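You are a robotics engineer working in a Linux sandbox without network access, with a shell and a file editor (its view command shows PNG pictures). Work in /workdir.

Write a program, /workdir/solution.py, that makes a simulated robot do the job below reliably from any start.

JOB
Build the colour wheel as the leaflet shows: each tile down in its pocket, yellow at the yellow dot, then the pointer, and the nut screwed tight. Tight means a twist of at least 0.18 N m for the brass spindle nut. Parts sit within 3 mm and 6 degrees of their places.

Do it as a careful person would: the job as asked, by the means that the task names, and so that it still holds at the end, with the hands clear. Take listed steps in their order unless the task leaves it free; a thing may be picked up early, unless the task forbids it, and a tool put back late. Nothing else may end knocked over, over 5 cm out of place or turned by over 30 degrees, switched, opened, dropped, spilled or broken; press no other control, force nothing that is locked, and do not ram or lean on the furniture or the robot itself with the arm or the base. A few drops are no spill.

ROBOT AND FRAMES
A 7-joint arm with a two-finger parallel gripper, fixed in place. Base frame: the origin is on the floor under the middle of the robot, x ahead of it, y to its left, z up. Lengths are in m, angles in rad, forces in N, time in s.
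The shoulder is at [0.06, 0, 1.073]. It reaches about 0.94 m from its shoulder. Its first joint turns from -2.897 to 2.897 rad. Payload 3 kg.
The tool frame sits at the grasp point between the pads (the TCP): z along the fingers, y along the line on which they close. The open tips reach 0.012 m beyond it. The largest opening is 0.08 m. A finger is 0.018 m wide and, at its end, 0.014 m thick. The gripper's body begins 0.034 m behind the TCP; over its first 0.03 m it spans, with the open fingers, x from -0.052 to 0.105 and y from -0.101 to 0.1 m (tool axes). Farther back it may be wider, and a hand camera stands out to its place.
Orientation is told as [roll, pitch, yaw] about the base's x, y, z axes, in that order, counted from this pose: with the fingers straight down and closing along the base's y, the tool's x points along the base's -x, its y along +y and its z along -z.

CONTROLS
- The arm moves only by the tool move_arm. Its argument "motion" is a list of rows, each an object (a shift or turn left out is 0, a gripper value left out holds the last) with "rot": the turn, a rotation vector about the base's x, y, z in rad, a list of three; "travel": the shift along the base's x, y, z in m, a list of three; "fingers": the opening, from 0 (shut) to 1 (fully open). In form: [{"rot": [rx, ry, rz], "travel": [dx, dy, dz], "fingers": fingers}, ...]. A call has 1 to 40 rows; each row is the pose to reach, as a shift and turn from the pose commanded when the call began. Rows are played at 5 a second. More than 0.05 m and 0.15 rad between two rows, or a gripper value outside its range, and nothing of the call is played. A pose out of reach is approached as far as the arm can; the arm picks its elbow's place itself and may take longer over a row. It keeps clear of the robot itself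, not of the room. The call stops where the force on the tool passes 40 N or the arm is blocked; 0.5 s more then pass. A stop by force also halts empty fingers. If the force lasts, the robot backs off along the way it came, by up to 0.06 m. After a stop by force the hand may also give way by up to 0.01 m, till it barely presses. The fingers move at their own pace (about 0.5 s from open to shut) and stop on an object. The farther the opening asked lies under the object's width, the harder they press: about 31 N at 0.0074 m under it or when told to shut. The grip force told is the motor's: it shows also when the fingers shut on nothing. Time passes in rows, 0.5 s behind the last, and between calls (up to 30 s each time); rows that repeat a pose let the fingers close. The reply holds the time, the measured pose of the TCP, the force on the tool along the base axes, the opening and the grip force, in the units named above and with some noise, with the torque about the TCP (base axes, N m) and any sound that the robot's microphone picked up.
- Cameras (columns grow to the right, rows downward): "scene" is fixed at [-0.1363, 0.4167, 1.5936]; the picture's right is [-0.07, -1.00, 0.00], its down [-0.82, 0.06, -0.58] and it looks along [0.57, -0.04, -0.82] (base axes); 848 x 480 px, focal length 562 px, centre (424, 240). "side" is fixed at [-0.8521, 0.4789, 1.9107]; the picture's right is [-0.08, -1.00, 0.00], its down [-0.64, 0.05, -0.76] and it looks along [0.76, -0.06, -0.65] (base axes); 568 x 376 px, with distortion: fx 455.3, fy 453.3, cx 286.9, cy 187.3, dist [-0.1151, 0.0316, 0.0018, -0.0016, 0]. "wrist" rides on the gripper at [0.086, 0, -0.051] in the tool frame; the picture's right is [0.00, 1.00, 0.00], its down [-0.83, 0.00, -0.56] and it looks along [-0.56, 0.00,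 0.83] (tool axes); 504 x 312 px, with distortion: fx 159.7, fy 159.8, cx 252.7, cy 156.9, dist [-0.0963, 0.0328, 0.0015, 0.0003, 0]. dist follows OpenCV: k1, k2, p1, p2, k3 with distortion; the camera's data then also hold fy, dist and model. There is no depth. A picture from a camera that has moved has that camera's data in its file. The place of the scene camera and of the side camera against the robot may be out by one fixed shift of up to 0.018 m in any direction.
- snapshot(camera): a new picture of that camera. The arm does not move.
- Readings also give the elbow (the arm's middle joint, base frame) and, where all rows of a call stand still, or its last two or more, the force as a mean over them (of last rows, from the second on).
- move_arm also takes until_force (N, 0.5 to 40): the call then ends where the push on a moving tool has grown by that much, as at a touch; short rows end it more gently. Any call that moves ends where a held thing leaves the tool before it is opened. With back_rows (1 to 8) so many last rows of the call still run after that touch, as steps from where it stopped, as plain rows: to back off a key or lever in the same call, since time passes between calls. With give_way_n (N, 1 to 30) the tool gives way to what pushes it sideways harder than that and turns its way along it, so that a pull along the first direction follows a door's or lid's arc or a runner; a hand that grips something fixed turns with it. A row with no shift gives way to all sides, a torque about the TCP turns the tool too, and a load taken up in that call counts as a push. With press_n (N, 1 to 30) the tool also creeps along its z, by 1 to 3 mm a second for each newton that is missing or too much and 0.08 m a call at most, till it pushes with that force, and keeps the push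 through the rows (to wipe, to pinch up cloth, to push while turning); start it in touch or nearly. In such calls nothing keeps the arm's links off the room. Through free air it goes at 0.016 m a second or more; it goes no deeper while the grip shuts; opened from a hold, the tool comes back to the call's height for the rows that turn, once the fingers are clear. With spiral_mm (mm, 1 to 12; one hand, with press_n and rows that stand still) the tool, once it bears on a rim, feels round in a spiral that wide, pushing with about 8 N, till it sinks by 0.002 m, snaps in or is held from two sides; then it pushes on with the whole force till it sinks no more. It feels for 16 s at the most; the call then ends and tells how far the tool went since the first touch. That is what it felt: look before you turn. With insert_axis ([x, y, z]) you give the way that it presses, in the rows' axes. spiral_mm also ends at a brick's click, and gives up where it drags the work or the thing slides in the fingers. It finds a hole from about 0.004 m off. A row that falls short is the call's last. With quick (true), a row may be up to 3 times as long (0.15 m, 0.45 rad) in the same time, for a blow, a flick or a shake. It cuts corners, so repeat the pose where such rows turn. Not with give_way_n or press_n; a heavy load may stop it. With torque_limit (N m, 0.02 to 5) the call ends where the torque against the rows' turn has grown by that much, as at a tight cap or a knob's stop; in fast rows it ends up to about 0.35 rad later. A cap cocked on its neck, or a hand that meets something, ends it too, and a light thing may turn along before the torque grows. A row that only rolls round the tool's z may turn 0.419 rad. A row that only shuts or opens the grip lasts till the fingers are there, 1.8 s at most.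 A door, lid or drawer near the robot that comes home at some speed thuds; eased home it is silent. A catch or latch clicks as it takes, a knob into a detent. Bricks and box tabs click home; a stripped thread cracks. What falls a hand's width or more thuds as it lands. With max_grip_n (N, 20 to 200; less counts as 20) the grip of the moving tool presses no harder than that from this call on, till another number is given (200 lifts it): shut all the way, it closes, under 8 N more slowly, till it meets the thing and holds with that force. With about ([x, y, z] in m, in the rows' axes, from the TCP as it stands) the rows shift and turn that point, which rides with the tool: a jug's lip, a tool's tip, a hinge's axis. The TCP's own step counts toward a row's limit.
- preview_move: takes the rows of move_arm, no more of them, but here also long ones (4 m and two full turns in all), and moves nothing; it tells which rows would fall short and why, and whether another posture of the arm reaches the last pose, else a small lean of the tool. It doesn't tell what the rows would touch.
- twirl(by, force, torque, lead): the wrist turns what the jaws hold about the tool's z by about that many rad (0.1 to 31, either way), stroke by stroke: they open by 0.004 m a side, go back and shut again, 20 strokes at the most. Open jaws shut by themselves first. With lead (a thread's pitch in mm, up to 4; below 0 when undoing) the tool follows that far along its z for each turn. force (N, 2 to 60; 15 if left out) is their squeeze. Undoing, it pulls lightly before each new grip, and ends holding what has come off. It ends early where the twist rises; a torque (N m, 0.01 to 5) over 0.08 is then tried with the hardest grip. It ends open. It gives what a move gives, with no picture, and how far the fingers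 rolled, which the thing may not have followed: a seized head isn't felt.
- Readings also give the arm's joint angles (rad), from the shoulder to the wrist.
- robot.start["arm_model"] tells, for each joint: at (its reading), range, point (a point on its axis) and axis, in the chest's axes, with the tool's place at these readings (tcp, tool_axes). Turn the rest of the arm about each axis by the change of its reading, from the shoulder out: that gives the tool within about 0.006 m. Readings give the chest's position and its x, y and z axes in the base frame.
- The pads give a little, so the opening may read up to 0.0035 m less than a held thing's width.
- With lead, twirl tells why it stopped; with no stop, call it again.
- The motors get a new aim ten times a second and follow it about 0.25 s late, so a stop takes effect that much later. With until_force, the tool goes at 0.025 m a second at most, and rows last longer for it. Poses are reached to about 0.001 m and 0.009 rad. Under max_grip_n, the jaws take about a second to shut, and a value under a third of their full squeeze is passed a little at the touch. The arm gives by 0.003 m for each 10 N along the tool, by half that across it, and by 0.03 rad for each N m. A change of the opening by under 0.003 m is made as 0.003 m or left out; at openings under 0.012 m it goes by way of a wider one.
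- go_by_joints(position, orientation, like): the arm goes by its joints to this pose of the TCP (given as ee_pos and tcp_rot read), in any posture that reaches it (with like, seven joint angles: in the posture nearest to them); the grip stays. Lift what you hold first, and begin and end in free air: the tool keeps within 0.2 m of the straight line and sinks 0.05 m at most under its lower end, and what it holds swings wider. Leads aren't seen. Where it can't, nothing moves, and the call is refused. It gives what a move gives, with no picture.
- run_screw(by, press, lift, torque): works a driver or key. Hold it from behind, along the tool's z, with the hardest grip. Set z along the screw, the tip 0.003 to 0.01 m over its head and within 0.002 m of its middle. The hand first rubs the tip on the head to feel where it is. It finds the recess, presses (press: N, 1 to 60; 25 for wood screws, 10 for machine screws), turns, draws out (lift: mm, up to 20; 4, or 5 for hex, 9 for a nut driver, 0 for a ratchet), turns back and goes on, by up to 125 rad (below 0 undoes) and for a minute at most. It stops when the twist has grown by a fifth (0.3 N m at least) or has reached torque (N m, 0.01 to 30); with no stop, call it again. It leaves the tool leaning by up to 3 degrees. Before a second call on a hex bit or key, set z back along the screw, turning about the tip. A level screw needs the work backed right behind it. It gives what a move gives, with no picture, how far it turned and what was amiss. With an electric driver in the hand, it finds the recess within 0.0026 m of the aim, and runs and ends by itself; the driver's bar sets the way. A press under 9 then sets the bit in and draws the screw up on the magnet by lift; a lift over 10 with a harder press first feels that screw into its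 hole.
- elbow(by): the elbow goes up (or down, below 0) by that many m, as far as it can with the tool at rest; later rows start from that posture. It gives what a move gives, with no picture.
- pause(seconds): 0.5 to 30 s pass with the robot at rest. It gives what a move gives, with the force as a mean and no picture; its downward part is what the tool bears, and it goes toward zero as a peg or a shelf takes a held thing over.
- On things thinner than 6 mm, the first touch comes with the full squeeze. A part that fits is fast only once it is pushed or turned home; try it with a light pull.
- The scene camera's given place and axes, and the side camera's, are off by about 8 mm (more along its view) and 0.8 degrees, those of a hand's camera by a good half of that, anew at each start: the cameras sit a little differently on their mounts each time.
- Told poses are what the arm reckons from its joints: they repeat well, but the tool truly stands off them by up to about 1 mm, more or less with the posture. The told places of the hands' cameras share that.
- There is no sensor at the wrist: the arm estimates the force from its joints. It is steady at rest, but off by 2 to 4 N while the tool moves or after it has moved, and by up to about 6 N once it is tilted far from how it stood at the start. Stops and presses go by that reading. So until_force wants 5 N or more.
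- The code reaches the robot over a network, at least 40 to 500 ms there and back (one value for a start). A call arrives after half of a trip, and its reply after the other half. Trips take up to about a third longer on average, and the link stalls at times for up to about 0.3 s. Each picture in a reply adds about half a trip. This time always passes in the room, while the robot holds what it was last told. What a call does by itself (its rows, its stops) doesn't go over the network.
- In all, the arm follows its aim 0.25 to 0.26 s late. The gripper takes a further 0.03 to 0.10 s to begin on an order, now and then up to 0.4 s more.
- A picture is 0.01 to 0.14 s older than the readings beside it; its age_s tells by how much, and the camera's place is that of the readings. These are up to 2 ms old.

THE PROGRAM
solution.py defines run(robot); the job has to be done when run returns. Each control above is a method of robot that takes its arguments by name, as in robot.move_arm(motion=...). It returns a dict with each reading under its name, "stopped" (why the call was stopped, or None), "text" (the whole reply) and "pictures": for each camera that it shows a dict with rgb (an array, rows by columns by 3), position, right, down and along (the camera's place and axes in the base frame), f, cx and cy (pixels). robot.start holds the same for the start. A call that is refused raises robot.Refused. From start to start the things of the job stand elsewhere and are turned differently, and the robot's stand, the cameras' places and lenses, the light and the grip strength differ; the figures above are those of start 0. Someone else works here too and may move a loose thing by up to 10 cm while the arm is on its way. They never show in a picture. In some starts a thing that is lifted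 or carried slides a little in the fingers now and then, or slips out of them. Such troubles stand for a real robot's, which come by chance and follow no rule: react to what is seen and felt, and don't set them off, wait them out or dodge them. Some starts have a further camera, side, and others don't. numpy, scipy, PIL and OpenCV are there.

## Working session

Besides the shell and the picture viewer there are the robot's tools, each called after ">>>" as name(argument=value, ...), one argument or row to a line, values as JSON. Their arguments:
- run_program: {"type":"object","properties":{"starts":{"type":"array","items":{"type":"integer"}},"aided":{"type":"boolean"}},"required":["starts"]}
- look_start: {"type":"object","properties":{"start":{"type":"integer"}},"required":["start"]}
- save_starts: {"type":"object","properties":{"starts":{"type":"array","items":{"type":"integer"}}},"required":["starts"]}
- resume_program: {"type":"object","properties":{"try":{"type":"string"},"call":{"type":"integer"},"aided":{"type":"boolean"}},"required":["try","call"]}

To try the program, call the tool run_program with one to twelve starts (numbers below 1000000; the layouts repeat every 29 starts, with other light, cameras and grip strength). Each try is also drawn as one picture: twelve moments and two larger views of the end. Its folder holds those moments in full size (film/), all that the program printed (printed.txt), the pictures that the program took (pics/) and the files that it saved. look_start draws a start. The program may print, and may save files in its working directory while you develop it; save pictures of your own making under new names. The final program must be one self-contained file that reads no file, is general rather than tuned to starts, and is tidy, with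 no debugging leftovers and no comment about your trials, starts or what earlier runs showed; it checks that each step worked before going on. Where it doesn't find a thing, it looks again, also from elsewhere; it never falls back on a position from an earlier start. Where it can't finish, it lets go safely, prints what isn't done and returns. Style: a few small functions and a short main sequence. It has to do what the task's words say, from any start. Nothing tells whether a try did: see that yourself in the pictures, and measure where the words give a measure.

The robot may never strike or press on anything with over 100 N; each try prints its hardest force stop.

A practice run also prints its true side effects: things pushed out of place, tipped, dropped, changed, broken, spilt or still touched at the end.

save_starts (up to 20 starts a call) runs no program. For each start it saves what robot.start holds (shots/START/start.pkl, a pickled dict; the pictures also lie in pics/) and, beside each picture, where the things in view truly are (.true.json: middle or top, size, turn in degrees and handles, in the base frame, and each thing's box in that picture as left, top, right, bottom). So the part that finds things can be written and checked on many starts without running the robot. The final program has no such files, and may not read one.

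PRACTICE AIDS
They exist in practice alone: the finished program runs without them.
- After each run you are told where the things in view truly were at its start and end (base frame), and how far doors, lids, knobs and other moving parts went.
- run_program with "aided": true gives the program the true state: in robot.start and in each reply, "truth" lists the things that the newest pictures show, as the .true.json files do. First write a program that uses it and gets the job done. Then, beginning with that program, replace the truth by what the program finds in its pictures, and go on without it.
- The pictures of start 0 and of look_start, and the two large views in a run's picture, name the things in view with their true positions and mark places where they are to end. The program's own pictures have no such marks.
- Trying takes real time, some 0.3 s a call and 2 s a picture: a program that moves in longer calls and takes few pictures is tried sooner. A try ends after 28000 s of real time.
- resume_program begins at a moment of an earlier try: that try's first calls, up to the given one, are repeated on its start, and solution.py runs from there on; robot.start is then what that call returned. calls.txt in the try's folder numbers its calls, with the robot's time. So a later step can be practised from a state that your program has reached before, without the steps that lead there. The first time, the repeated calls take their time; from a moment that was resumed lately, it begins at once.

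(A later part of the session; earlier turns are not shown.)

```bash
cd /workdir && cat src/a_geometry.py src/b_vision.py
```

```text
"""Builds the colour wheel: kites, triangles, ring tiles, then the pointer and the nut.

Things are found by matching their outlines in the pictures and are then measured by fitting
their edges. Poses are 4x4 matrices. A stance is the tool's [x, y, z, roll, pitch, yaw], with
the yaw unwrapped so that it also tells how far the wrist is wound.
"""
import itertools
from dataclasses import dataclass, field

import cv2
import numpy as np
from scipy.ndimage import binary_erosion, label
from scipy.optimize import linear_sum_assignment
from scipy.spatial import Delaunay, cKDTree
from scipy.spatial.transform import Rotation

MM = 0.001
DEG = np.pi / 180
UP = np.array([0.0, 0.0, 1.0])
BENCH_HEIGHT = 0.74  # a first guess only: the hand camera measures it


class Trouble(Exception):
    """A step did not work out."""


# ---------------------------------------------------------------- geometry

def frame(x=0.0, y=0.0, z=0.0, roll=0.0, pitch=0.0, yaw=0.0):
    pose = np.eye(4)
    pose[:3, :3] = Rotation.from_euler("xyz", [roll, pitch, yaw]).as_matrix()
    pose[:3, 3] = x, y, z
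    return pose


def apply(pose, points):
    return points @ pose[:3, :3].T + pose[:3, 3]


def inverse(pose):
    return np.linalg.inv(pose)


def heading(pose):
    return np.arctan2(pose[1, 0], pose[0, 0])


def tilt(pose):
    return np.arccos(np.clip(pose[2, 2], -1, 1))


def wrap(angle, period=2 * np.pi):
    return (angle + period / 2) % period - period / 2


def distance(a, b):
    """The horizontal distance between two poses."""
    return np.linalg.norm(a[:2, 3] - b[:2, 3])


def unit(vectors):
    return vectors / (np.linalg.norm(vectors, axis=-1, keepdims=True) + 1e-12)


def turned(outline, angle):
    return outline @ frame(yaw=angle)[:2, :2].T


def polygon(radius, sides=24, phase=0.0):
    angles = phase + np.arange(sides) * 2 * np.pi / sides
    return radius * np.c_[np.cos(angles), np.sin(angles)]


def mirrored(*corners_mm):
    """The anticlockwise outline whose left half has these corners."""
    half = np.array(corners_mm, float) * MM
    return np.r_[half * [1, -1], half[::-1][half[::-1, 1] > 0]]


def side_lines(outline):
    """Outward normals and offsets of the sides of an anticlockwise outline."""
    along = np.roll(outline, -1, 0) - outline
    normals = unit(np.c_[along[:, 1], -along[:, 0]])
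    return normals, (normals * outline).sum(1)


def inset(outline, margin):
    normals, offsets = side_lines(outline)
    return np.array([np.linalg.solve(normals[[i - 1, i]], offsets[[i - 1, i]] - margin)
                     for i in range(len(outline))])


def rim(outline, z, rise=0.0, wall=False, spacing=2 * MM):
    """Edge samples round an outline: rows of point, face normal, face height and wall flag.

    The face runs `rise` up from the edge. A wall is a pocket's side: it looks inward and is dark.
    """
    rows = []
    for start, end, normal in zip(outline, np.roll(outline, -1, 0), side_lines(outline)[0]):
        count = max(1, int(np.linalg.norm(end - start) / spacing) - 1)
        for share in np.arange(1, count + 1) / (count + 1):
            rows.append([*(start + share * (end - start)), z, *(-normal if wall else normal), 0, rise, wall])
    return np.array(rows)


class Prism:
    """An upright convex solid."""

    def __init__(self, outline, low, high):
        self.outline, self.low, self.high = outline, low, high
        normals, offsets = side_lines(outline)
        self.normals = np.r_[np.c_[normals, np.zeros(len(outline))], [UP, -UP]]
        self.offsets = np.r_[offsets, high, -low]

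    def edges(self):
        height = self.high - self.low
        return np.r_[rim(self.outline, self.high, -height), rim(self.outline, self.low, height)]

    def corners(self):
        return np.array([[x, y, z] for x, y in self.outline for z in (self.low, self.high)])

    def hides(self, points, eye, margin=-0.05 * MM):
        """Which lines of sight from the points to the eye pass through the solid."""
        room = self.offsets + margin - points @ self.normals.T
        rate = (eye - points) @ self.normals.T + 1e-12
        enter = np.where(rate < 0, room / rate, 0).max(1)
        leave = np.where(rate > 0, room / rate, 1).min(1)
        return np.maximum(enter, 0) < leave


# ---------------------------------------------------------------- the kit

TILE_TOP, KNOB_TOP, TILE_PLAY = 12 * MM, 27.8 * MM, 0.7 * MM
TRAY_RADIUS, TRAY_TOP, POCKET_FLOOR = 120.7 * MM, 29.2 * MM, 22.2 * MM
SPINDLE_SHOULDER, SPINDLE_TOP = 53.6 * MM, 81 * MM
HUB_TOP, NUT_TOP, THREAD_LENGTH, THREAD_PITCH_MM = 16.6 * MM, 15.6 * MM, 7.3 * MM, 1.25

# Each pocket as it lies along the tray's x axis, and how far out its tile's knob stands.
POCKETS = {"kite": (mirrored((9.4, 13.4), (18.3, 28.8), (62.6, 3.2)), 30.3 * MM),
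           "triangle": (mirrored((36.9, 45.6), (43.0, 45.6), (69.4, 0)), 48.5 * MM),
           "ring": (mirrored((72.4, 17.9), (109.0, 27.7), (112.1, 9.7)), 93.3 * MM)}

# Colour: its hue, and its place on the wheel in degrees anticlockwise from the yellow dot.
COLOURS = {"yellow": (56, 0), "lime": (81, 30), "green": (131, 60), "teal": (181, 90),
           "blue": (216, 120), "indigo": (243, 150), "violet": (277, 180), "magenta": (326, 210),
           "red": (359, 240), "vermilion": (8, 270), "orange": (22, 300), "amber": (38, 330)}
BRASS_HUE = 40
PRIMARIES, SECONDARIES = ("yellow", "red", "blue"), ("orange", "violet", "green")
TERTIARIES = ("amber", "vermilion", "magenta", "indigo", "teal", "lime")


@dataclass(eq=False)
class Shape:
    """A kind of thing, with its origin on the bench under its knob or hole."""
    kind: str
    solids: list
    edges: np.ndarray
    key: np.ndarray  # the edge samples at one height by which it is recognised from above
    symmetry: int = 1
    flats: int = 0  # the faces of what the fingers hold; 0 if that is round
    grip_width: float = 0.0
    grip_height: float = KNOB_TOP

    def corners(self):
        return np.vstack([solid.corners() for solid in self.solids])


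def tile_shape(kind, square_knob=False):
    pocket, knob_radius = POCKETS[kind]
    body = Prism(inset(pocket, TILE_PLAY) - [knob_radius, 0], 1.7 * MM, TILE_TOP)
    knob = Prism(polygon(8.4 * MM, 4, 45 * DEG) if square_knob else polygon(6.7 * MM, 16), TILE_TOP, KNOB_TOP)
    return Shape(kind, [body, knob], np.r_[body.edges(), knob.edges()], rim(body.outline, TILE_TOP),
                 flats=4 if square_knob else 0, grip_width=(11.4 if square_knob else 12.7) * MM,
                 grip_height=(29 if kind == "kite" else 27) * MM)  # over a kite the hand has to clear the spindle


def pointer_shape():
    hub = Prism(polygon(10.9 * MM), 0, HUB_TOP)
    arm = mirrored((9.5, 5.9), (40, 5.9), (54.6, 0))
    arms = [Prism(turned(arm, k * 120 * DEG), 0.8 * MM, 3 * MM) for k in range(3)]
    key = np.vstack([rim(a.outline, a.high) for a in arms])
    key = key[np.hypot(key[:, 0], key[:, 1]) > 14 * MM]
    edges = np.vstack([hub.edges(), key, rim(polygon(4.3 * MM, 12), HUB_TOP)])
    return Shape("pointer", [hub, *arms], edges, key, 3, 0, 20.5 * MM, 18 * MM)


def nut_shape():
    body = Prism(polygon(15.05 * MM, 12, 15 * DEG), 4.7 * MM, NUT_TOP)
    hole = rim(polygon(4.1 * MM, 12), NUT_TOP)
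    return Shape("nut", [body], np.r_[body.edges(), hole], np.r_[rim(body.outline, NUT_TOP), hole],
                 12, 12, 28.4 * MM, 17 * MM)


def tray_shape(open_pockets):
    """The tray with the walls of the given pockets, each a kind and an angle."""
    depth, outer = TRAY_TOP - POCKET_FLOOR, rim(polygon(TRAY_RADIUS, 120), TRAY_TOP, spacing=4 * MM)
    edges = [outer]
    for kind, angle in open_pockets:
        outline = turned(POCKETS[kind][0], angle)
        edges += [rim(outline, TRAY_TOP, -depth, True, 4 * MM), rim(outline, POCKET_FLOOR, depth, True, 4 * MM)]
    edges = np.vstack(edges)
    spindle = [Prism(polygon(6.5 * MM, 12), TRAY_TOP, SPINDLE_SHOULDER),
               Prism(polygon(4 * MM, 12), SPINDLE_SHOULDER, SPINDLE_TOP)]
    return Shape("tray", spindle, edges, edges[edges[:, 2] == TRAY_TOP], 3)


@dataclass(eq=False)
class Part:
    name: str
    shape: Shape
    seat: np.ndarray  # where it belongs, in the tray's frame
    step: int  # the step of the leaflet that adds it
    hue: float = None
    pose: np.ndarray = None  # where it was last seen or felt
    lost: bool = True  # whether it has to be looked for
    seated: bool = False
    attempts: int = 0
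    tried: list = field(default_factory=list)  # the yaws of the grasps that were tried on it


LAST_TILES, LAST_STEP = 3, 5


def parts_list():
    """All parts, in the leaflet's order."""
    groups = [("kite", PRIMARIES), ("triangle", SECONDARIES),
              ("ring", PRIMARIES + SECONDARIES), ("ring", TERTIARIES)]
    parts = []
    for step, (kind, colours) in enumerate(groups):
        shape = tile_shape(kind, colours == TERTIARIES)
        for colour in colours:
            hue, angle = COLOURS[colour]
            seat = frame(yaw=angle * DEG) @ frame(POCKETS[kind][1], 0, POCKET_FLOOR)
            parts.append(Part(f"{colour} {kind} tile", shape, seat, step, hue))
    return parts + [Part("pointer", pointer_shape(), frame(z=SPINDLE_SHOULDER), 4),
                    Part("nut", nut_shape(), frame(z=SPINDLE_SHOULDER + HUB_TOP), 5, BRASS_HUE)]


# ---------------------------------------------------------------- pictures

GAMMA = 2.2  # edges are located in linear light, where blur does not shift them
LOW_THING = 45 * MM  # the hand's body passes over things that are lower than this


class View:
    """One picture with its camera. `mount` corrects the told pose of that camera."""

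    def __init__(self, picture, mount=np.eye(4), tool=None, opening=0.0):
        self.rgb, self.tool = picture["rgb"], tool
        self.focus = np.array([picture["f"], picture.get("fy", picture["f"])])
        self.centre = np.array([picture["cx"], picture["cy"]])
        self.lens = np.asarray(picture.get("dist", np.zeros(5)), float)
        self.told = np.eye(4)
        axes = np.c_[picture["right"], picture["down"], picture["along"]]
        self.told[:3, :3], self.told[:3, 3] = Rotation.from_matrix(axes).as_matrix(), picture["position"]
        self.remount(mount)
        self.smooth = cv2.GaussianBlur(cv2.cvtColor(self.rgb.astype(np.float32), cv2.COLOR_RGB2YCrCb), (0, 0), 0.5)
        self.light = cv2.GaussianBlur((self.rgb.astype(np.float32) / 255) ** GAMMA, (0, 0), 0.5)
        self.opening = opening

    def remount(self, mount):
        self.mount, self.pose = mount, self.told @ mount
        self.eye = self.pose[:3, 3]
        self.unblocked = None

    def project(self, points):
        local = (points - self.eye) @ self.pose[:3, :3]
        depth = np.maximum(local[..., 2], 1e-4)
        x, y = np.clip(local[..., 0] / depth, -2.5, 2.5), np.clip(local[..., 1] / depth, -2.5, 2.5)
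        k1, k2, p1, p2, k3 = self.lens
        r2 = x * x + y * y
        gain = 1 + r2 * (k1 + r2 * (k2 + r2 * k3))
        return self.centre + self.focus * np.stack([x * gain + 2 * p1 * x * y + p2 * (r2 + 2 * x * x),
                                                    y * gain + 2 * p2 * x * y + p1 * (r2 + 2 * y * y)], -1)

    def shows(self, pixels):
        """Which pixels lie in the picture and beside the fingers."""
        if self.unblocked is None:
            self.unblocked = np.pad(np.ones(np.subtract(self.rgb.shape[:2], 8), np.uint8), 4)
            for piece in [] if self.tool is None else finger_pieces(self.opening):
                hull = cv2.convexHull(self.project(apply(self.tool, piece)).round().astype(np.int32))
                cv2.fillConvexPoly(self.unblocked, hull, 0)
            self.unblocked = cv2.erode(self.unblocked, np.ones((5, 5), np.uint8))
        index = np.clip(pixels.round().astype(int), 0, np.array(self.rgb.shape[1::-1]) - 1)
        return self.unblocked[index[..., 1], index[..., 0]] > 0


def finger_pieces(opening):
    """The corners of convex pieces that cover the hand, in the tool frame."""
    cuts = [(12, 9, 0, 14), (-8, 9, 0, 16), (-26, 11, 5, 27), (-40, 11, 0, 28)]  # z, half x, inner and outer y
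    yield np.array(list(itertools.product((-24, 24), (-102, 102), (-33, -50)))) * MM
    for side, pair in itertools.product((-1, 1), zip(cuts, cuts[1:])):
        yield np.array([[x * MM, side * (opening / 2 + y * MM), z * MM]
                        for z, half, inner, outer in pair for x in (-half, half) for y in (inner, outer)])


def sample(image, pixels, method=cv2.INTER_LINEAR):
    pixels = pixels.astype(np.float32)
    return cv2.remap(image, pixels[..., 0], pixels[..., 1], method, borderMode=cv2.BORDER_REPLICATE)


def in_sight(view, shape, pose, points, blockers=()):
    """Which of a thing's points are hidden neither by itself, the fingers nor the blockers."""
    world = apply(pose, points)
    clear = view.shows(view.project(world))
    for solid in shape.solids:
        clear &= ~solid.hides(points, apply(inverse(pose), view.eye))
    for other, other_pose in blockers:
        local = inverse(other_pose)
        for solid in other.solids:
            clear &= ~solid.hides(apply(local, world), apply(local, view.eye), 0.8 * MM)
    return clear


def find_edges(view, shape, pose, reach, blockers):
    """For the visible edge samples: their points, image normals, the picture's edges and their weights."""
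    edges = shape.edges[in_sight(view, shape, pose, shape.edges[:, :3], blockers)]
    points, faces, rise, wall = edges[:, :3], edges[:, 3:6], edges[:, 6], edges[:, 7] > 0
    pixels = view.project(apply(pose, points))
    along = unit(view.project(apply(pose, points + 0.1 * MM * np.cross(UP, faces))) - pixels)
    normals = np.c_[-along[:, 1], along[:, 0]]
    width = ((view.project(apply(pose, points + rise[:, None] * UP)) - pixels) * normals).sum(1)
    facing = ((apply(inverse(pose), view.eye) - points) * faces).sum(1) > 0
    thin = facing & (abs(width) < np.where(wall, 2.5, 3))
    keep = np.where(wall, facing & ~thin, ~(thin & (rise < 0)))
    if not keep.any():
        return points[keep], normals[keep], pixels[keep], width[keep]
    # The two edges of a thin dark side blur into one, which lies nearer to the one with more contrast.
    beyond = np.c_[width + 2 * np.sign(width), -2 * np.sign(width)]
    top, ground = sample(view.light, pixels[:, None] + beyond[..., None] * normals[:, None]).transpose(1, 0, 2)
    share = np.clip((top * (top - ground)).sum(1) / (((top - ground) ** 2).sum(1) + 1e-4), 0, 1)
    points = points + np.outer(thin * share * rise, UP)
    points, along, normals, width, wall = (a[keep] for a in (points, along, normals, width, wall))
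    pixels = view.project(apply(pose, points))
    steps = np.arange(-reach - 1, reach + 1.01, 0.25)
    across = pixels[:, None] + steps[:, None] * normals[:, None]
    profile = sum(sample(view.light, across + k * along[:, None], cv2.INTER_CUBIC) for k in (-0.8, 0, 0.8)) / 3
    gain = 255 / GAMMA * (abs(profile.mean(1, keepdims=True)) + 0.005) ** (1 / GAMMA - 1)
    slope, steps = gain * (profile[:, 4:] - profile[:, :-4]), steps[3:-3]
    strength = np.where(wall[:, None], -slope.mean(2) * np.sign(width)[:, None], np.sqrt((slope ** 2).mean(2)))
    before, middle, after = strength[:, :-2], strength[:, 1:-1], strength[:, 2:]
    score = ((middle >= before) & (middle > after)) * middle * np.exp(-0.5 * (steps / reach) ** 2)
    best = np.arange(len(points)), score.argmax(1)
    bend = np.minimum(before[best] - 2 * middle[best] + after[best], -1e-6)
    offset = steps[best[1]] + np.clip(0.125 * (before[best] - after[best]) / bend, -0.25, 0.25)
    return points, normals, pixels + offset[:, None] * normals, np.clip((score[best] - 2.5) / 6, 0, 1)


def fit(shape, pose, views, slack, reaches=(3, 2, 1.5, 1.2), blockers=(), pivot=None, mount_slack=None):
    """Moves a shape till its edges lie on the pictures' edges. Returns the pose and the share that agrees.

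    `slack` is how far the pose may plausibly be off, as x, y, z, roll, pitch, yaw in its own frame
    or in that of `pivot`. With `mount_slack`, the camera's mount is fitted too and the views are corrected.
    """
    pivot = pose if pivot is None else pivot
    local, mount = inverse(pivot) @ pose, views[0].mount
    slack = np.r_[slack, np.zeros(6) if mount_slack is None else mount_slack]
    free, change = np.flatnonzero(slack), np.zeros(12)

    def misses(trial):
        moved = pivot @ frame(*trial[:6]) @ local
        if mount_slack is not None:
            remounted = mount @ frame(*trial[6:])
            for view in views:
                view.remount(remounted)
        return np.concatenate([((view.project(apply(moved, points)) - edge) * normals).sum(1)
                               for view, (points, normals, edge, _) in zip(views, seen)])

    for reach in reaches:
        seen = [find_edges(view, shape, pivot @ frame(*change[:6]) @ local, reach, blockers) for view in views]
        found = np.concatenate([s[3] for s in seen])
        if np.count_nonzero(found) < 12:
            return pose, 0.0
        slopes = np.array([misses(change + 1e-5 * np.eye(12)[i]) for i in free]).T
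        miss, step = misses(change), np.zeros(len(free))
        slopes = (slopes - miss[:, None]) / 1e-5
        for scale in reach * np.array([1, 0.6, 0.4, 0.3, 0.25, 0.25]):
            weights = found / (1 + ((miss + slopes @ step) / scale) ** 2) / (2 * scale) ** 2
            step = -np.linalg.solve((slopes.T * weights) @ slopes + np.diag(slack[free] ** -2.0),
                                    (slopes.T * weights) @ miss + change[free] / slack[free] ** 2)
        change[free] += step
        miss = misses(change)
    return pivot @ frame(*change[:6]) @ local, np.average((found > 0) & (abs(miss) < 0.6), weights=1 + found)


def square_grid(plane, half, cell, z=0.0):
    """Points on a square round a frame's z axis; rows run along its y and columns along its x."""
    x, y = np.meshgrid(*[np.arange(-half, half + cell / 2, cell)] * 2)
    return apply(plane, np.dstack([x, y, np.full_like(x, z)]))


def edge_directions(views, grid):
    """The pictures' edges as they would lie on the grid, each as a vector at twice its angle."""
    total, weight = 0, 1e-6
    for view in views:
        pixels = view.project(grid)
        image = cv2.GaussianBlur(sample(view.smooth, pixels), (0, 0), 0.7)
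        slope = cv2.Sobel(image, -1, 1, 0) + 1j * cv2.Sobel(image, -1, 0, 1)
        doubled = (slope ** 2).sum(2)
        sight = view.eye - grid
        worth = view.shows(pixels) * (sight[..., 2] / (sight ** 2).sum(2)) ** 3
        total, weight = total + worth * doubled / (abs(doubled) + 30 ** 2), weight + worth
    return total / weight


def match(shape, views, plane, half, cell=2 * MM, count=1, step=7.5 * DEG):
    """The `count` poses at which a shape standing on a plane best matches the edges, with their scores."""
    size = int(np.hypot(*shape.key[:, :2].T).max() / cell) + 2
    field = edge_directions(views, square_grid(plane, half + size * cell, cell, shape.key[0, 2]))
    parts = [np.ascontiguousarray(p, np.float32) for p in (field.real, field.imag)]
    best = best_yaw = 0
    for yaw in np.arange(0, 2 * np.pi / shape.symmetry - 1e-6, step):
        cells = (turned(shape.key[:, :2], yaw) / cell).round().astype(int) + size
        kernel = np.zeros((2 * size + 1, 2 * size + 1), complex)
        np.add.at(kernel, (cells[:, 1], cells[:, 0]), ((shape.key[:, 3] + 1j * shape.key[:, 4]) * np.exp(1j * yaw)) ** 2)
        score = (cv2.filter2D(parts[0], -1, kernel.real) + cv2.filter2D(parts[1], -1, kernel.imag)) / len(cells)
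        best_yaw, best = np.where(score > best, yaw, best_yaw), np.maximum(score, best)
    best, best_yaw, found = best[size:-size, size:-size].copy(), best_yaw[size:-size, size:-size], []
    for _ in range(count):
        row, column = map(int, np.unravel_index(best.argmax(), best.shape))
        found.append((plane @ frame(column * cell - half, row * cell - half, yaw=best_yaw[row, column]), best[row, column]))
        cv2.circle(best, (column, row), int(22 * MM / cell), 0, -1)
    return found


def colour_at(views, shape, pose, points):
    """Hue, saturation and value of some points of a thing, from the views with the least glare."""
    colours = []
    for view in views:
        clear = points[in_sight(view, shape, pose, points)]
        if len(clear) >= 4:
            colours.append(np.median(sample(view.rgb, view.project(apply(pose, clear))[None])[0], 0))
    if not colours:
        return np.zeros(3)
    colours.sort(key=lambda rgb: rgb.min() / (rgb.max() + 1))
    rgb = np.median(colours[:(len(colours) + 1) // 2], 0)
    return cv2.cvtColor(np.float32([[rgb / 255]]), cv2.COLOR_RGB2HSV)[0, 0].astype(float)


def top_colour(views, shape, pose):
    body = shape.solids[0]
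    return colour_at(views, shape, pose, rim(inset(body.outline, 3 * MM), body.high)[:, :3])


def stereo(first, second, bench, cell=2.5 * MM):
    """Points that stand above the bench, from two pictures taken at one height."""
    base = second.eye - first.eye
    grid = square_grid(frame(*first.eye[:2], bench, yaw=np.arctan2(base[1], base[0])), 0.7, cell)
    pixels = [view.project(grid) for view in (first, second)]
    shown = [view.shows(p).astype(np.uint8) for view, p in zip((first, second), pixels)]
    left, right = [np.pad(sample(view.rgb, p) * s[..., None], ((0, 0), (128, 32), (0, 0)))
                   for view, p, s in zip((first, second), pixels, shown)]
    matcher = cv2.StereoSGBM_create(-32, 160, 5, P1=300, P2=2400, disp12MaxDiff=1, uniquenessRatio=15,
                                    speckleWindowSize=30, speckleRange=2, mode=cv2.STEREO_SGBM_MODE_HH)
    shift = matcher.compute(left, right)[:, 128:-32] / 16
    inner = [cv2.erode(s, np.ones((7, 7), np.uint8), borderValue=0) > 0 for s in shown]
    rows, columns = np.nonzero(inner[0] & (shift > 1))
    shift = shift[rows, columns]
    share = (shift * cell / (np.linalg.norm(base) + shift * cell))[:, None]
    points = grid[rows, columns] * (1 - share) + first.eye * share
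    return points[inner[1][rows, np.maximum(columns - shift.round().astype(int), 0)] & (points[:, 2] > bench + 20 * MM)]


def standing_things(rows_of_views, bench):
    """The points above the bench on which several pairs of pictures agree."""
    clouds = [stereo(*pair, bench) for views in rows_of_views for pair in zip(views, views[1:])]
    points = np.vstack(clouds)
    votes = sum(np.isfinite(cKDTree(cloud).query(points, distance_upper_bound=5 * MM)[0]) for cloud in clouds)
    return points[votes >= np.where(points[:, 2] > bench + LOW_THING, 2, 3)]


def shell(points, bench, cell=6 * MM):
    """Points on the top and the sides of the solid that the given points and all below them form."""
    if not len(points):
        return points
    origin = np.r_[points[:, :2].min(0), bench]
    index = ((points - origin) / cell).round().astype(int)
    counts = np.zeros(index.max(0) + 1)
    np.add.at(counts, tuple(index.T), 1)
    clusters = label(counts >= 2, np.ones((3, 3, 3)))[0]
    counts *= (clusters > 0) & (np.bincount(clusters.ravel())[clusters] >= 80)  # small clusters are mismatches
    solid = np.cumsum(counts[..., ::-1], 2)[..., ::-1] >= 4
    return origin + cell * np.argwhere(solid & ~binary_erosion(solid) & (np.arange(solid.shape[2]) * cell > 20 * MM))
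```

```bash
cd /workdir && cat t45.py dev.py; ls runs
```

```text
from dev import *
import lib
S=[]; _s=lib.sightings
def ss(*a): r=_s(*a); S.extend(r); return r
lib.sightings=ss
for run in sys.argv[1:]:
    b,m=run_state(run); old={p.name:p.pose for p in b.parts}
    b2=Bench(); b2.tray=b.tray; b2.height=b.tray[2,3]; vs=survey_views(run,m); t=time.time()
    take_stock(b2,[vs[:7],vs[7:14]],vs[14:18])
    T=truth(int(run.split('start')[1]))
    print(run,f'{time.time()-t:.0f}s','missing',[p.name for p in b2.parts if p.lost],'off',[(p.name,round(np.linalg.norm(p.pose[:2,3]-T[p.name]['centre'][:2])*1000)) for p in b2.parts if p.name in T and p.pose is not None and np.linalg.norm(p.pose[:2,3]-T[p.name]['centre'][:2])>0.013])
    out=[]; print('   ',' '.join(f"{wrap(s.colour[0]-p.hue,360):.0f}:{s.quality:.2f}" if p.hue else f'{s.quality:.2f}' for p in b2.parts for s in S if s.pose is p.pose), '| false', ' '.join(f'{s.kind[0]}{s.quality:.2f}h{s.colour[0]:.0f}' for s in S if s.quality>0.3 and all(p.pose is None or distance(p.pose,s.pose)>0.025 for p in b2.parts))); S.clear()
    while p:=next_part(b2):
        g=direct_grasp(b2,p,p.pose)
        if g is None:
            t=time.time()
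            try: g=any_grasp(b2,p); s=stance_of(p.pose@g.tool(p.shape)); out.append(f'{p.name[:11]} r={radius(p.pose[:,3]):.3f} pitch={g.pitch/DEG:.0f} wind={(s[5]-bearing(s))/DEG:.0f} sh={g.shift*1000:.0f} room={leeway(s,b2.obstacles(p),g.opening(p.shape)).min()*1000:.0f} reach={links(tool_pose(s))[2]*1000:.0f} {time.time()-t:.0f}s')
            except Trouble as e: out.append(str(e))
        b2.seat(p)
    print('   ',' | '.join(out),flush=True)
import glob, json, os, pickle, time, sys
from lib import *
from PIL import Image
MOUNT = np.eye(4); MOUNT[:3, :3] = Rotation.from_matrix(np.c_[[0, 1, 0], [-0.829, 0, -0.559], [-0.559, 0, 0.829]]).as_matrix(); MOUNT[:3, 3] = 0.086, 0, -0.051
def picture(path):
    d = json.load(open(path[:-4] + '.json')); d['rgb'] = np.array(Image.open(path).convert('RGB'))
    for k in ('position', 'right', 'down', 'along'): d[k] = np.array(d[k])
    return d
def view(path, mount=np.eye(4), opening=0.08):
    v = View(picture(path), mount)
    if 'wrist' in path: v.tool = v.told @ inverse(MOUNT); v.opening = opening
    v.path = path
    return v
def wrist(run, **k): return [view(p, **k) for p in sorted(glob.glob(f'runs/{run}/pics/*_wrist.png'))]
def sheet(ims, cols, name='v/a.png', scale=1):
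    h, w = ims[0].shape[:2]; rows = -(-len(ims) // cols); S = np.zeros((rows * h, cols * w, 3), np.uint8)
    for i, im in enumerate(ims): S[i // cols * h:(i // cols + 1) * h, i % cols * w:(i % cols + 1) * w] = im
    if scale != 1: S = cv2.resize(S, None, fx=scale, fy=scale, interpolation=cv2.INTER_AREA if scale < 1 else cv2.INTER_CUBIC)
    Image.fromarray(S).save(name)
def truth(start): 
    out = {}
    for f in glob.glob(f'shots/{start % 29}/pics/*.true.json'):
        for t in json.load(open(f))['things']: out[t['name']] = t
    return out
def overlay(v, shape, pose, blockers=(), half=55, up=5, reach=1.2, centre=None, dots=True):
    c = v.project(apply(pose, np.array([0, 0, 0.012]))) if centre is None else np.array(centre, float)
    M = np.array([[up, 0, up * (half - c[0])], [0, up, up * (half - c[1])]])
    im = cv2.warpAffine(v.rgb, M, (2 * half * up, 2 * half * up), flags=cv2.INTER_CUBIC)
    if dots:
        pts, normals, edge, found = find_edges(v, shape, pose, reach, blockers)
        px = v.project(apply(pose, pts)); miss = ((px - edge) * normals).sum(1)
        for p, m, f in zip(px, miss, found):
            q = (M @ np.r_[p, 1]).round().astype(int)
            cv2.circle(im, tuple(map(int, q)), 2, (0, 255, 0) if f and abs(m) < 0.6 else (255, 0, 0) if f else (255, 255, 255), -1)
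    return im
def run_state(run):
    tray, mount, others, poses = pickle.load(open(f'runs/{run}/bench.pkl', 'rb'))
    b = Bench(); b.tray = tray; b.others = others
    for p in b.parts: p.pose = poses[p.name]
    return b, mount
def call_view(run, n, mount, opening=None):
    import re
    snaps = []; w = 0
    for l in open(f'runs/{run}/log.txt'):
        if l[0] == '#' and ' w=' in l: w = float(re.search(r' w=([-\d.e]+)', l)[1])
        if l[0] == '#' and 'snap wrist' in l: snaps.append((int(l.split()[0][1:]), w))
    files = sorted(glob.glob(f'runs/{run}/pics/*_wrist.png'), key=lambda f: int(os.path.basename(f).split('_')[0]))[1:]
    i = [s[0] for s in snaps].index(n)
    return view(files[i], mount, snaps[i][1] if opening is None else opening)
def survey_views(run, mount):
    return [view(f, mount, 0) for f in sorted(glob.glob(f'runs/{run}/pics/*_wrist.png'), key=lambda f: int(os.path.basename(f).split('_')[0]))[1:19]]
def plot_map(b, size=640):
    im=np.full((size,size,3),255,np.uint8); c=b.tray[:2,3]
    P=lambda p:(int(size/2-(p[1]-c[1])/1.3*size),int(size/2-(p[0]-c[0])/1.3*size))
    for p in b.others[np.argsort(b.others[:,2])]:
        h=p[2]-b.height; col=cv2.applyColorMap(np.uint8([[min(255,h/0.3*255)]]),cv2.COLORMAP_JET)[0,0][::-1]
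        cv2.circle(im,P(p),1,tuple(int(x) for x in (col if h>LOW_THING else (190,190,190))),-1)
    cv2.circle(im,P(c),int(TRAY_RADIUS/1.3*size),(0,0,0),1); cv2.circle(im,P(SHOULDER),6,(0,0,0),-1)
    for p in b.parts:
        if p.pose is not None:
            o=apply(p.pose,np.c_[p.shape.solids[0].outline,np.zeros(len(p.shape.solids[0].outline))])
            col=cv2.cvtColor(np.uint8([[[(p.hue or 0)/2,255,220]]]),cv2.COLOR_HSV2RGB)[0,0]
            cv2.fillConvexPoly(im,np.int32([P(q) for q in o]),tuple(int(x) for x in col))
    return im
def records(run):
    b,m=run_state(run); out=[]
    for d in pickle.load(open(f'runs/{run}/data.pkl','rb')):
        t=d['told']; v=View(dict(rgb=d['rgb'],f=d['focus'][0],fy=d['focus'][1],cx=d['centre'][0],cy=d['centre'][1],dist=d['lens'],right=t[:3,0],down=t[:3,1],along=t[:3,2],position=t[:3,3]),m,d['tool'],d['opening'])
        d['view']=v; d['p']=[p for p in b.parts if p.name==d['part']][0]; out.append(d)
    return b,m,out
def six(p): return np.r_[p[:3,3]*1000,np.degrees(Rotation.from_matrix(p[:3,:3]).as_euler('xyz'))]
003_start0
004_start0
005_start0
006_start0
007_start0
007_start26
008_start21
008_start22
009_start17
010_start17
011_start17
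011_start22
012_start17
012_start22
013_start17
014_start17
015_start2
015_start3
015_start4
015_start5
015_start6
015_start8
016_start0
016_start2
016_start26
016_start3
016_start4
016_start6
016_start7
016_start8
017_start0
017_start1
017_start11
017_start26
017_start3
017_start9
```

```bash
cd /workdir && cat src/c_arm.py src/e_plan.py
```

```text
# ---------------------------------------------------------------- the arm

SHOULDER = np.array([0.06, 0.0, 1.073])
UPPER_ARM, FOREARM, FOREARM_BEND, WRIST_OFFSET, TOOL_LENGTH = 0.3266, 0.3928, 12.1 * DEG, 0.088, 0.207
FINGERS_DOWN = np.diag([-1.0, 1.0, -1.0, 1.0])
MAX_OPENING = 0.08
WIND_RANGE = (-1.65, 3.3)  # the tool's yaw less the arm's bearing that the last joint allows
TOUCH = 8  # N

# Boxes round the robot, each as its lowest and highest corner in mm.
HAND_BOXES = [((-22, -102, -100), (22, 102, -34)), ((-32, -102, -100), (32, 102, -55)),
              ((-52, -15, -90), (0, 15, -50)), ((0, -15, -100), (105, 15, -45)), ((-45, -90, -160), (45, 45, -100))]
WRIST_BOXES = [((-48, -46, -52), (132, 46, 82))]
FOREARM_BOXES = [((-330, -56, -55), (0, 130, 55)), ((0, 0, -45), (50, 130, 45))]


def tool_pose(stance):
    return frame(*stance) @ FINGERS_DOWN


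def bearing(point):
    return np.arctan2(point[1] - SHOULDER[1], point[0] - SHOULDER[0])


def radius(point):
    return np.linalg.norm(point[:2] - SHOULDER[:2])


def polar_stance(angle, distance_out, z, pitch, wind):
    return np.r_[SHOULDER[:2] + distance_out * np.array([np.cos(angle), np.sin(angle)]), z, 0, pitch, angle + wind]


def stance_of(tool, near_yaw=None):
    """The stance of a tool pose, wound as near to the given yaw as can be, or else within the wrist's range."""
    stance = np.r_[tool[:3, 3], Rotation.from_matrix((tool @ FINGERS_DOWN)[:3, :3]).as_euler("xyz")]
    near_yaw = bearing(stance) + np.mean(WIND_RANGE) if near_yaw is None else near_yaw
    stance[5] = near_yaw + wrap(stance[5] - near_yaw)
    return stance


def raised(stance, by):
    return stance + by * np.eye(6)[2]


def between(start, goal, step):
    """Evenly spaced stances after the start, up to the goal."""
    count = int(max(np.linalg.norm(goal[:3] - start[:3]) / step, abs(goal[3:] - start[3:]).sum() / 0.14)) + 1
    return np.linspace(start, goal, count + 1)[1:]


def links(tool):
    """The frames of the wrist and the forearm with the elbow up, and the reach that is left."""
    along, flange = tool[:3, 2], tool[:3, 3] - TOOL_LENGTH * tool[:3, 2]
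    left = unit(np.cross(UP, flange - SHOULDER))
    hinge = unit(left - along * (left @ along))
    for _ in range(3):
        centre = flange - WRIST_OFFSET * np.cross(along, hinge)
        stretch = np.linalg.norm(centre - SHOULDER)
        dip = np.arccos(min(1, (stretch ** 2 + FOREARM ** 2 - UPPER_ARM ** 2) / (2 * stretch * FOREARM)))
        forearm = Rotation.from_rotvec(left * (dip + FOREARM_BEND)).apply((centre - SHOULDER) / stretch)
        across = np.cross(forearm, along)
        hinge = unit(np.copysign(1, across @ left) * across + 0.2 * (left - along * (left @ along)))
    frames = [np.r_[np.c_[x, hinge, np.cross(x, hinge), centre], [[0, 0, 0, 1]]]
              for x in (np.cross(along, hinge), unit(forearm - hinge * (forearm @ hinge)))]
    return *frames, UPPER_ARM + FOREARM - stretch


def finger_boxes(opening):
    inner = opening / 2 / MM
    for half, thickness, back, tip in ((9, 16, -8, 12), (11, 28, -34, -8)):
        yield (-half, inner, back), (half, inner + thickness, tip)
        yield (-half, -inner - thickness, back), (half, -inner, tip)


def gaps(stance, points, opening, load=None):
    """How far each point is from the robot and from its load, which is a shape and its pose in the tool frame."""
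    tool = tool_pose(stance)
    wrist, forearm, _ = links(tool)
    nearest = np.full(len(points), np.inf)
    for pose, boxes in ((tool, [*HAND_BOXES, *finger_boxes(opening)]), (wrist, WRIST_BOXES), (forearm, FOREARM_BOXES)):
        local = ((points[:, :3] - pose[:3, 3]) @ pose[:3, :3] / MM).T
        for low, high in boxes:
            nearest = np.minimum(nearest, sum((x - np.clip(x, a, b)) ** 2 for x, a, b in zip(local, low, high)))
    nearest = np.sqrt(nearest) * MM
    for solid in load[0].solids if load else ():
        local = apply(inverse(tool @ load[1]), points[:, :3])
        nearest = np.minimum(nearest, (local @ solid.normals.T - solid.offsets).max(1))
    return nearest


def lowest(stance):
    """The height of the lowest corner of the hand's body."""
    corners = np.array([corner for box in HAND_BOXES for corner in itertools.product(*zip(*box))]) * MM
    return apply(tool_pose(stance), corners)[:, 2].min()


def reachable(stance):
    return WIND_RANGE[0] < stance[5] - bearing(stance) < WIND_RANGE[1] and links(tool_pose(stance))[2] > 4 * MM


class Arm:
    """Keeps the last reading and the last commanded stance."""

    def __init__(self, robot):
        self.robot, self.reading, self.mount = robot, robot.start, np.eye(4)
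        self.aim = self.wound_stance()

    def wound_stance(self):
        """The measured stance, with the wrist's winding read from the last joint."""
        return stance_of(self.tool, bearing(self.reading["ee_pos"]) - self.reading["joint angles"][6])

    @property
    def tool(self):
        return tool_pose([*self.reading["ee_pos"], *self.reading["tcp_rot"]])

    @property
    def stance(self):
        return stance_of(self.tool, self.aim[5])

    @property
    def opening(self):
        return self.reading["width"]

    def call(self, control, **arguments):
        try:
            self.reading = getattr(self.robot, control)(**arguments)
        except self.robot.Refused as refusal:
            raise Trouble(f"{control} was refused ({refusal})") from refusal

    def play(self, stances, opening=None, **options):
        """Plays stances as the rows of one call. Returns why it was stopped, if it was."""
        rows, start = [], frame(*self.aim)
        for stance in stances:
            turn = Rotation.from_matrix((frame(*stance) @ inverse(start))[:3, :3]).as_rotvec()
            rows.append({"travel": (stance[:3] - self.aim[:3]).tolist(), "rot": turn.tolist()})
            if opening is not None:
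                rows[-1]["fingers"] = float(np.clip(opening / MAX_OPENING, 0, 1))
        self.call("move_arm", motion=rows, **options)
        self.aim = stances[-1].copy()
        stopped = self.reading["stopped"]
        if stopped and "row's line" in stopped:
            way = unit(self.aim[:3] - start[:3, 3])
            self.aim[:3] += way * (way @ (self.stance - self.aim)[:3])
        elif stopped or "press_n" in options:
            self.aim = self.stance
        return stopped

    def move(self, goal, opening=None, step=0.04, **options):
        """Goes straight to a stance. Returns why it was stopped, if it was."""
        path = between(self.aim, goal, step)
        for leg in np.array_split(path, (len(path) + 19) // 20):
            if self.play(leg, opening, **options):
                return self.reading["stopped"]

    def go(self, goal, opening=None, **options):
        """Moves through free air and makes sure that the tool arrives."""
        stopped = self.move(goal, opening, **options)
        if not stopped and (self.elbow_swing() > 0.08 or not self.arrived(goal)):
            self.call("elbow", by=0.1)
            self.aim = self.stance
            stopped = self.move(goal, opening, **options)
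        if stopped or not self.arrived(goal):
            self.aim = self.stance
            raise Trouble(f"the arm did not get there ({stopped or 'out of reach'})")

    def elbow_swing(self):
        """How far the elbow has strayed from the upright plane through the shoulder and the wrist."""
        return abs(unit(np.cross(UP, links(self.tool)[0][:3, 3] - SHOULDER)) @ (self.reading["elbow"] - SHOULDER))

    def arrived(self, goal):
        miss = abs(self.stance - goal)
        return miss[:3].max() < 4 * MM and miss[3:].max() < 0.04

    def grip(self, opening):
        self.play([self.aim], opening)

    def twirl(self, by, **options):
        """Turns the nut, clockwise above 0. Returns why it was stopped, if it was."""
        self.call("twirl", by=by, lead=float(np.copysign(THREAD_PITCH_MM, by)), **options)
        self.aim = self.wound_stance()
        return self.reading["stopped"]

    def look(self):
        return View(self.robot.snapshot(camera="wrist")["pictures"]["wrist"], self.mount, self.tool, self.opening)


# ---------------------------------------------------------------- planning

PICK_HOVER, PLACE_HOVER = 60 * MM, 40 * MM
SHIFTS = (0, -28 * MM, 28 * MM)
RELEASE_GAP = 10 * MM  # by how much the fingers open to let go


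@dataclass
class Grasp:
    """How a part is taken: the tool's yaw against it, its lean about the closing line and its shift along it."""
    yaw: float
    pitch: float = 0.0
    shift: float = 0.0

    def opening(self, shape):
        return min(MAX_OPENING, shape.grip_width + 24 * MM + 1.6 * abs(self.shift))

    def tool(self, shape, shut=False):
        """The tool in the part's frame. A leaning tool holds with the corners of its tips."""
        lean = np.sin(self.pitch)
        offset = frame(10 * MM * lean, 0 if shut else self.shift, shape.grip_height + 3 * MM * abs(lean))
        return frame(yaw=self.yaw) @ offset @ frame(pitch=self.pitch) @ FINGERS_DOWN


def leeway(stance, obstacles, opening, load=None):
    """By how much the robot clears the berth of each obstacle point near it."""
    near = obstacles[np.linalg.norm(obstacles[:, :2] - stance[:2], axis=1) < 0.4]
    return np.r_[gaps(stance, near, opening, load) - near[:, 3], 1]


def hazard(bench, obstacles, stance, opening):
    """How cramped it is to come down to a stance; infinite where it cannot be done."""
    if not reachable(stance) or lowest(stance) < bench.height + 4 * MM:
        return np.inf
    room = np.min([leeway(raised(stance, by), obstacles, opening) for by in (0, PICK_HOVER / 2, PICK_HOVER)], 0)
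    if room.min() <= 0:
        return np.inf
    # Low things may carry pins too thin to be seen, so the hand had better not pass over them.
    others = bench.others[np.linalg.norm(bench.others[:, :2] - stance[:2], axis=1) < 0.25]
    others = np.c_[others[:, :2], np.maximum(others[:, 2], bench.height + 0.1)]
    return (0.5 * np.log1p(np.exp(-gaps(stance, others, opening) / (12 * MM)).sum())
            + 1.5 * np.log1p(np.exp(-room / (5 * MM)).sum()))


def pick_options(bench, part, pose, pitches=(0,), berth=BERTH):
    """The grasps by which a part at this pose can be picked up, each with its cost, the best first."""
    obstacles, options, flats = bench.obstacles(part, berth), [], part.shape.flats
    count = 72 if any(pitches) else flats or 36
    for grasp in itertools.starmap(Grasp, itertools.product(np.arange(count) * 2 * np.pi / count, pitches, SHIFTS)):
        stance = stance_of(pose @ grasp.tool(part.shape))
        cost = hazard(bench, obstacles, stance, grasp.opening(part.shape))
        if np.isfinite(cost):
            cost += 3 * np.exp(-links(tool_pose(stance))[2] / (10 * MM))
            cost += max(2 * grasp.pitch, -5 * grasp.pitch) + 100 * abs(grasp.shift)  # the camera sees best from above
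            cost += 4 * np.sin(flats * grasp.yaw / 2) ** 2
            cost += sum(1.5 * np.exp(-(wrap(grasp.yaw - yaw) / 0.4) ** 2) for yaw in part.tried)
            options.append((cost, grasp))
    return sorted(options, key=lambda option: option[0])


def direct_grasp(bench, part, pose):
    """The best upright grasp that takes a part from this pose to its seat, or None."""
    obstacles, best = bench.obstacles(part), (np.inf, None)
    for cost, grasp in pick_options(bench, part, pose):
        if cost < best[0]:
            start, end = (stance_of(p @ grasp.tool(part.shape, True)) for p in (pose, bench.tray @ part.seat))
            cost += hazard(bench, obstacles, end, part.shape.grip_width + RELEASE_GAP) + 0.3 * abs(end[5] - start[5])
            cost += 0.3 * abs(end[5] - bearing(end) - np.mean(WIND_RANGE))
            best = min(best, (cost, grasp), key=lambda option: option[0])
    return best[1]


def any_grasp(bench, part):
    """The best grasp that only has to fetch a part from where it lies."""
    pitches = np.arange(-35, 51, 5) * DEG
    for limits in ((), (pitches,), (pitches, -4 * MM)):
        if options := pick_options(bench, part, part.pose, *limits):
            return options[0][1]
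    raise Trouble(f"the {part.name} is out of reach")


def fits_to_seat(bench):
    """Whether the held part can be seated as it is held."""
    part = bench.held
    stance = stance_of(bench.tray @ part.seat @ inverse(bench.grip))
    return (bench.grip_is_sure and abs(stance[3:5]).max() < 5 * DEG and reachable(stance)
            and leeway(stance, bench.obstacles(), part.shape.grip_width + RELEASE_GAP).min() > -1.5 * MM)


def bench_spots(bench, spacing):
    """A grid of places on the bench, among the parts."""
    grid = square_grid(bench.under(bench.tray), 0.6, spacing).reshape(-1, 3)
    return grid[Delaunay(bench.area).find_simplex(grid[:, :2]) >= 0]


def free_spot(bench, part, grip, tool):
    """A pose on the bench where a part held in this grip can be put down, and from which it can be seated."""
    obstacles, size = bench.obstacles(part), np.hypot(*part.shape.corners()[:, :2].T).max()
    spots = bench_spots(bench, 20 * MM)
    spots = spots[cKDTree(np.r_[obstacles[:, :2], bench.others[:, :2]]).query(spots[:, :2])[0] > size + 12 * MM]
    spots = [s for s in spots if np.linalg.norm(s - bench.tray[:3, 3]) > TRAY_RADIUS and radius(s) < 0.77]
    for turn in (0, 0.4, -0.4, 0.8, -0.8, 1.6, -1.6):
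        for spot in sorted(spots, key=lambda s: np.linalg.norm(s - tool[:3, 3]))[:40]:
            pose = frame(*spot, yaw=heading(tool @ grip) + bearing(spot) - bearing(tool[:, 3]) + turn)
            stance = stance_of(pose @ inverse(grip))
            if hazard(bench, obstacles, stance, part.shape.grip_width + RELEASE_GAP) < 4 and direct_grasp(bench, part, pose):
                return pose
    raise Trouble(f"there is no free spot for the {part.name}")


def routes(bench, start, goal):
    """Ways between two stances, the low and short ones first. Those with a stop turn the hand there."""
    stops = [] if bench.tray is None else sorted(
        bench_spots(bench, 50 * MM)[:, :2], key=lambda s: np.linalg.norm(s - start[:2]) + np.linalg.norm(s - goal[:2]))
    for z in sorted({max(start[2], goal[2], bench.height + h) for h in (0.088, 0.13, 0.2, SURVEY_HEIGHT)}):
        up, over = raised(start, z - start[2]), raised(goal, z - goal[2])
        yield [start, up, over, goal]
        for stop in stops:
            yield [start, up, np.r_[stop, up[2:]], np.r_[stop, over[2:]], over, goal]


def travel(arm, bench, goal, opening=None):
    """Brings the tool to a stance by a way that is clear. Only near its ends may the way be cramped."""
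    obstacles, width = bench.obstacles(), max(arm.opening, opening or 0)
    load = bench.held and (bench.held.shape, bench.grip)
    ends = [(s[:2], leeway(s, obstacles, width, load).min() - 1 * MM) for s in (arm.aim, goal)]

    def is_clear(stance, widening):
        needed = min(7 * MM, *(room + widening * np.linalg.norm(stance[:2] - end) for end, room in ends))
        return links(tool_pose(stance))[2] > 0 and leeway(stance, obstacles, width, load).min() > needed

    for widening, route in itertools.product((0.2, 0.02), routes(bench, arm.aim, goal)):
        stops = [s for s, later in zip(route[1:], route[2:])
                 if min(abs(s - later).max(), abs(s - arm.aim).max()) > 4 * MM] + [goal]
        stances = np.vstack([between(a, b, 12 * MM) for a, b in zip([arm.aim] + stops, stops)])
        if all(is_clear(stance, widening) for stance in [*stances[::5], *stances]):
            for stance in stops:
                arm.go(stance, opening)
            return
    raise Trouble("there is no clear way for the arm")
```

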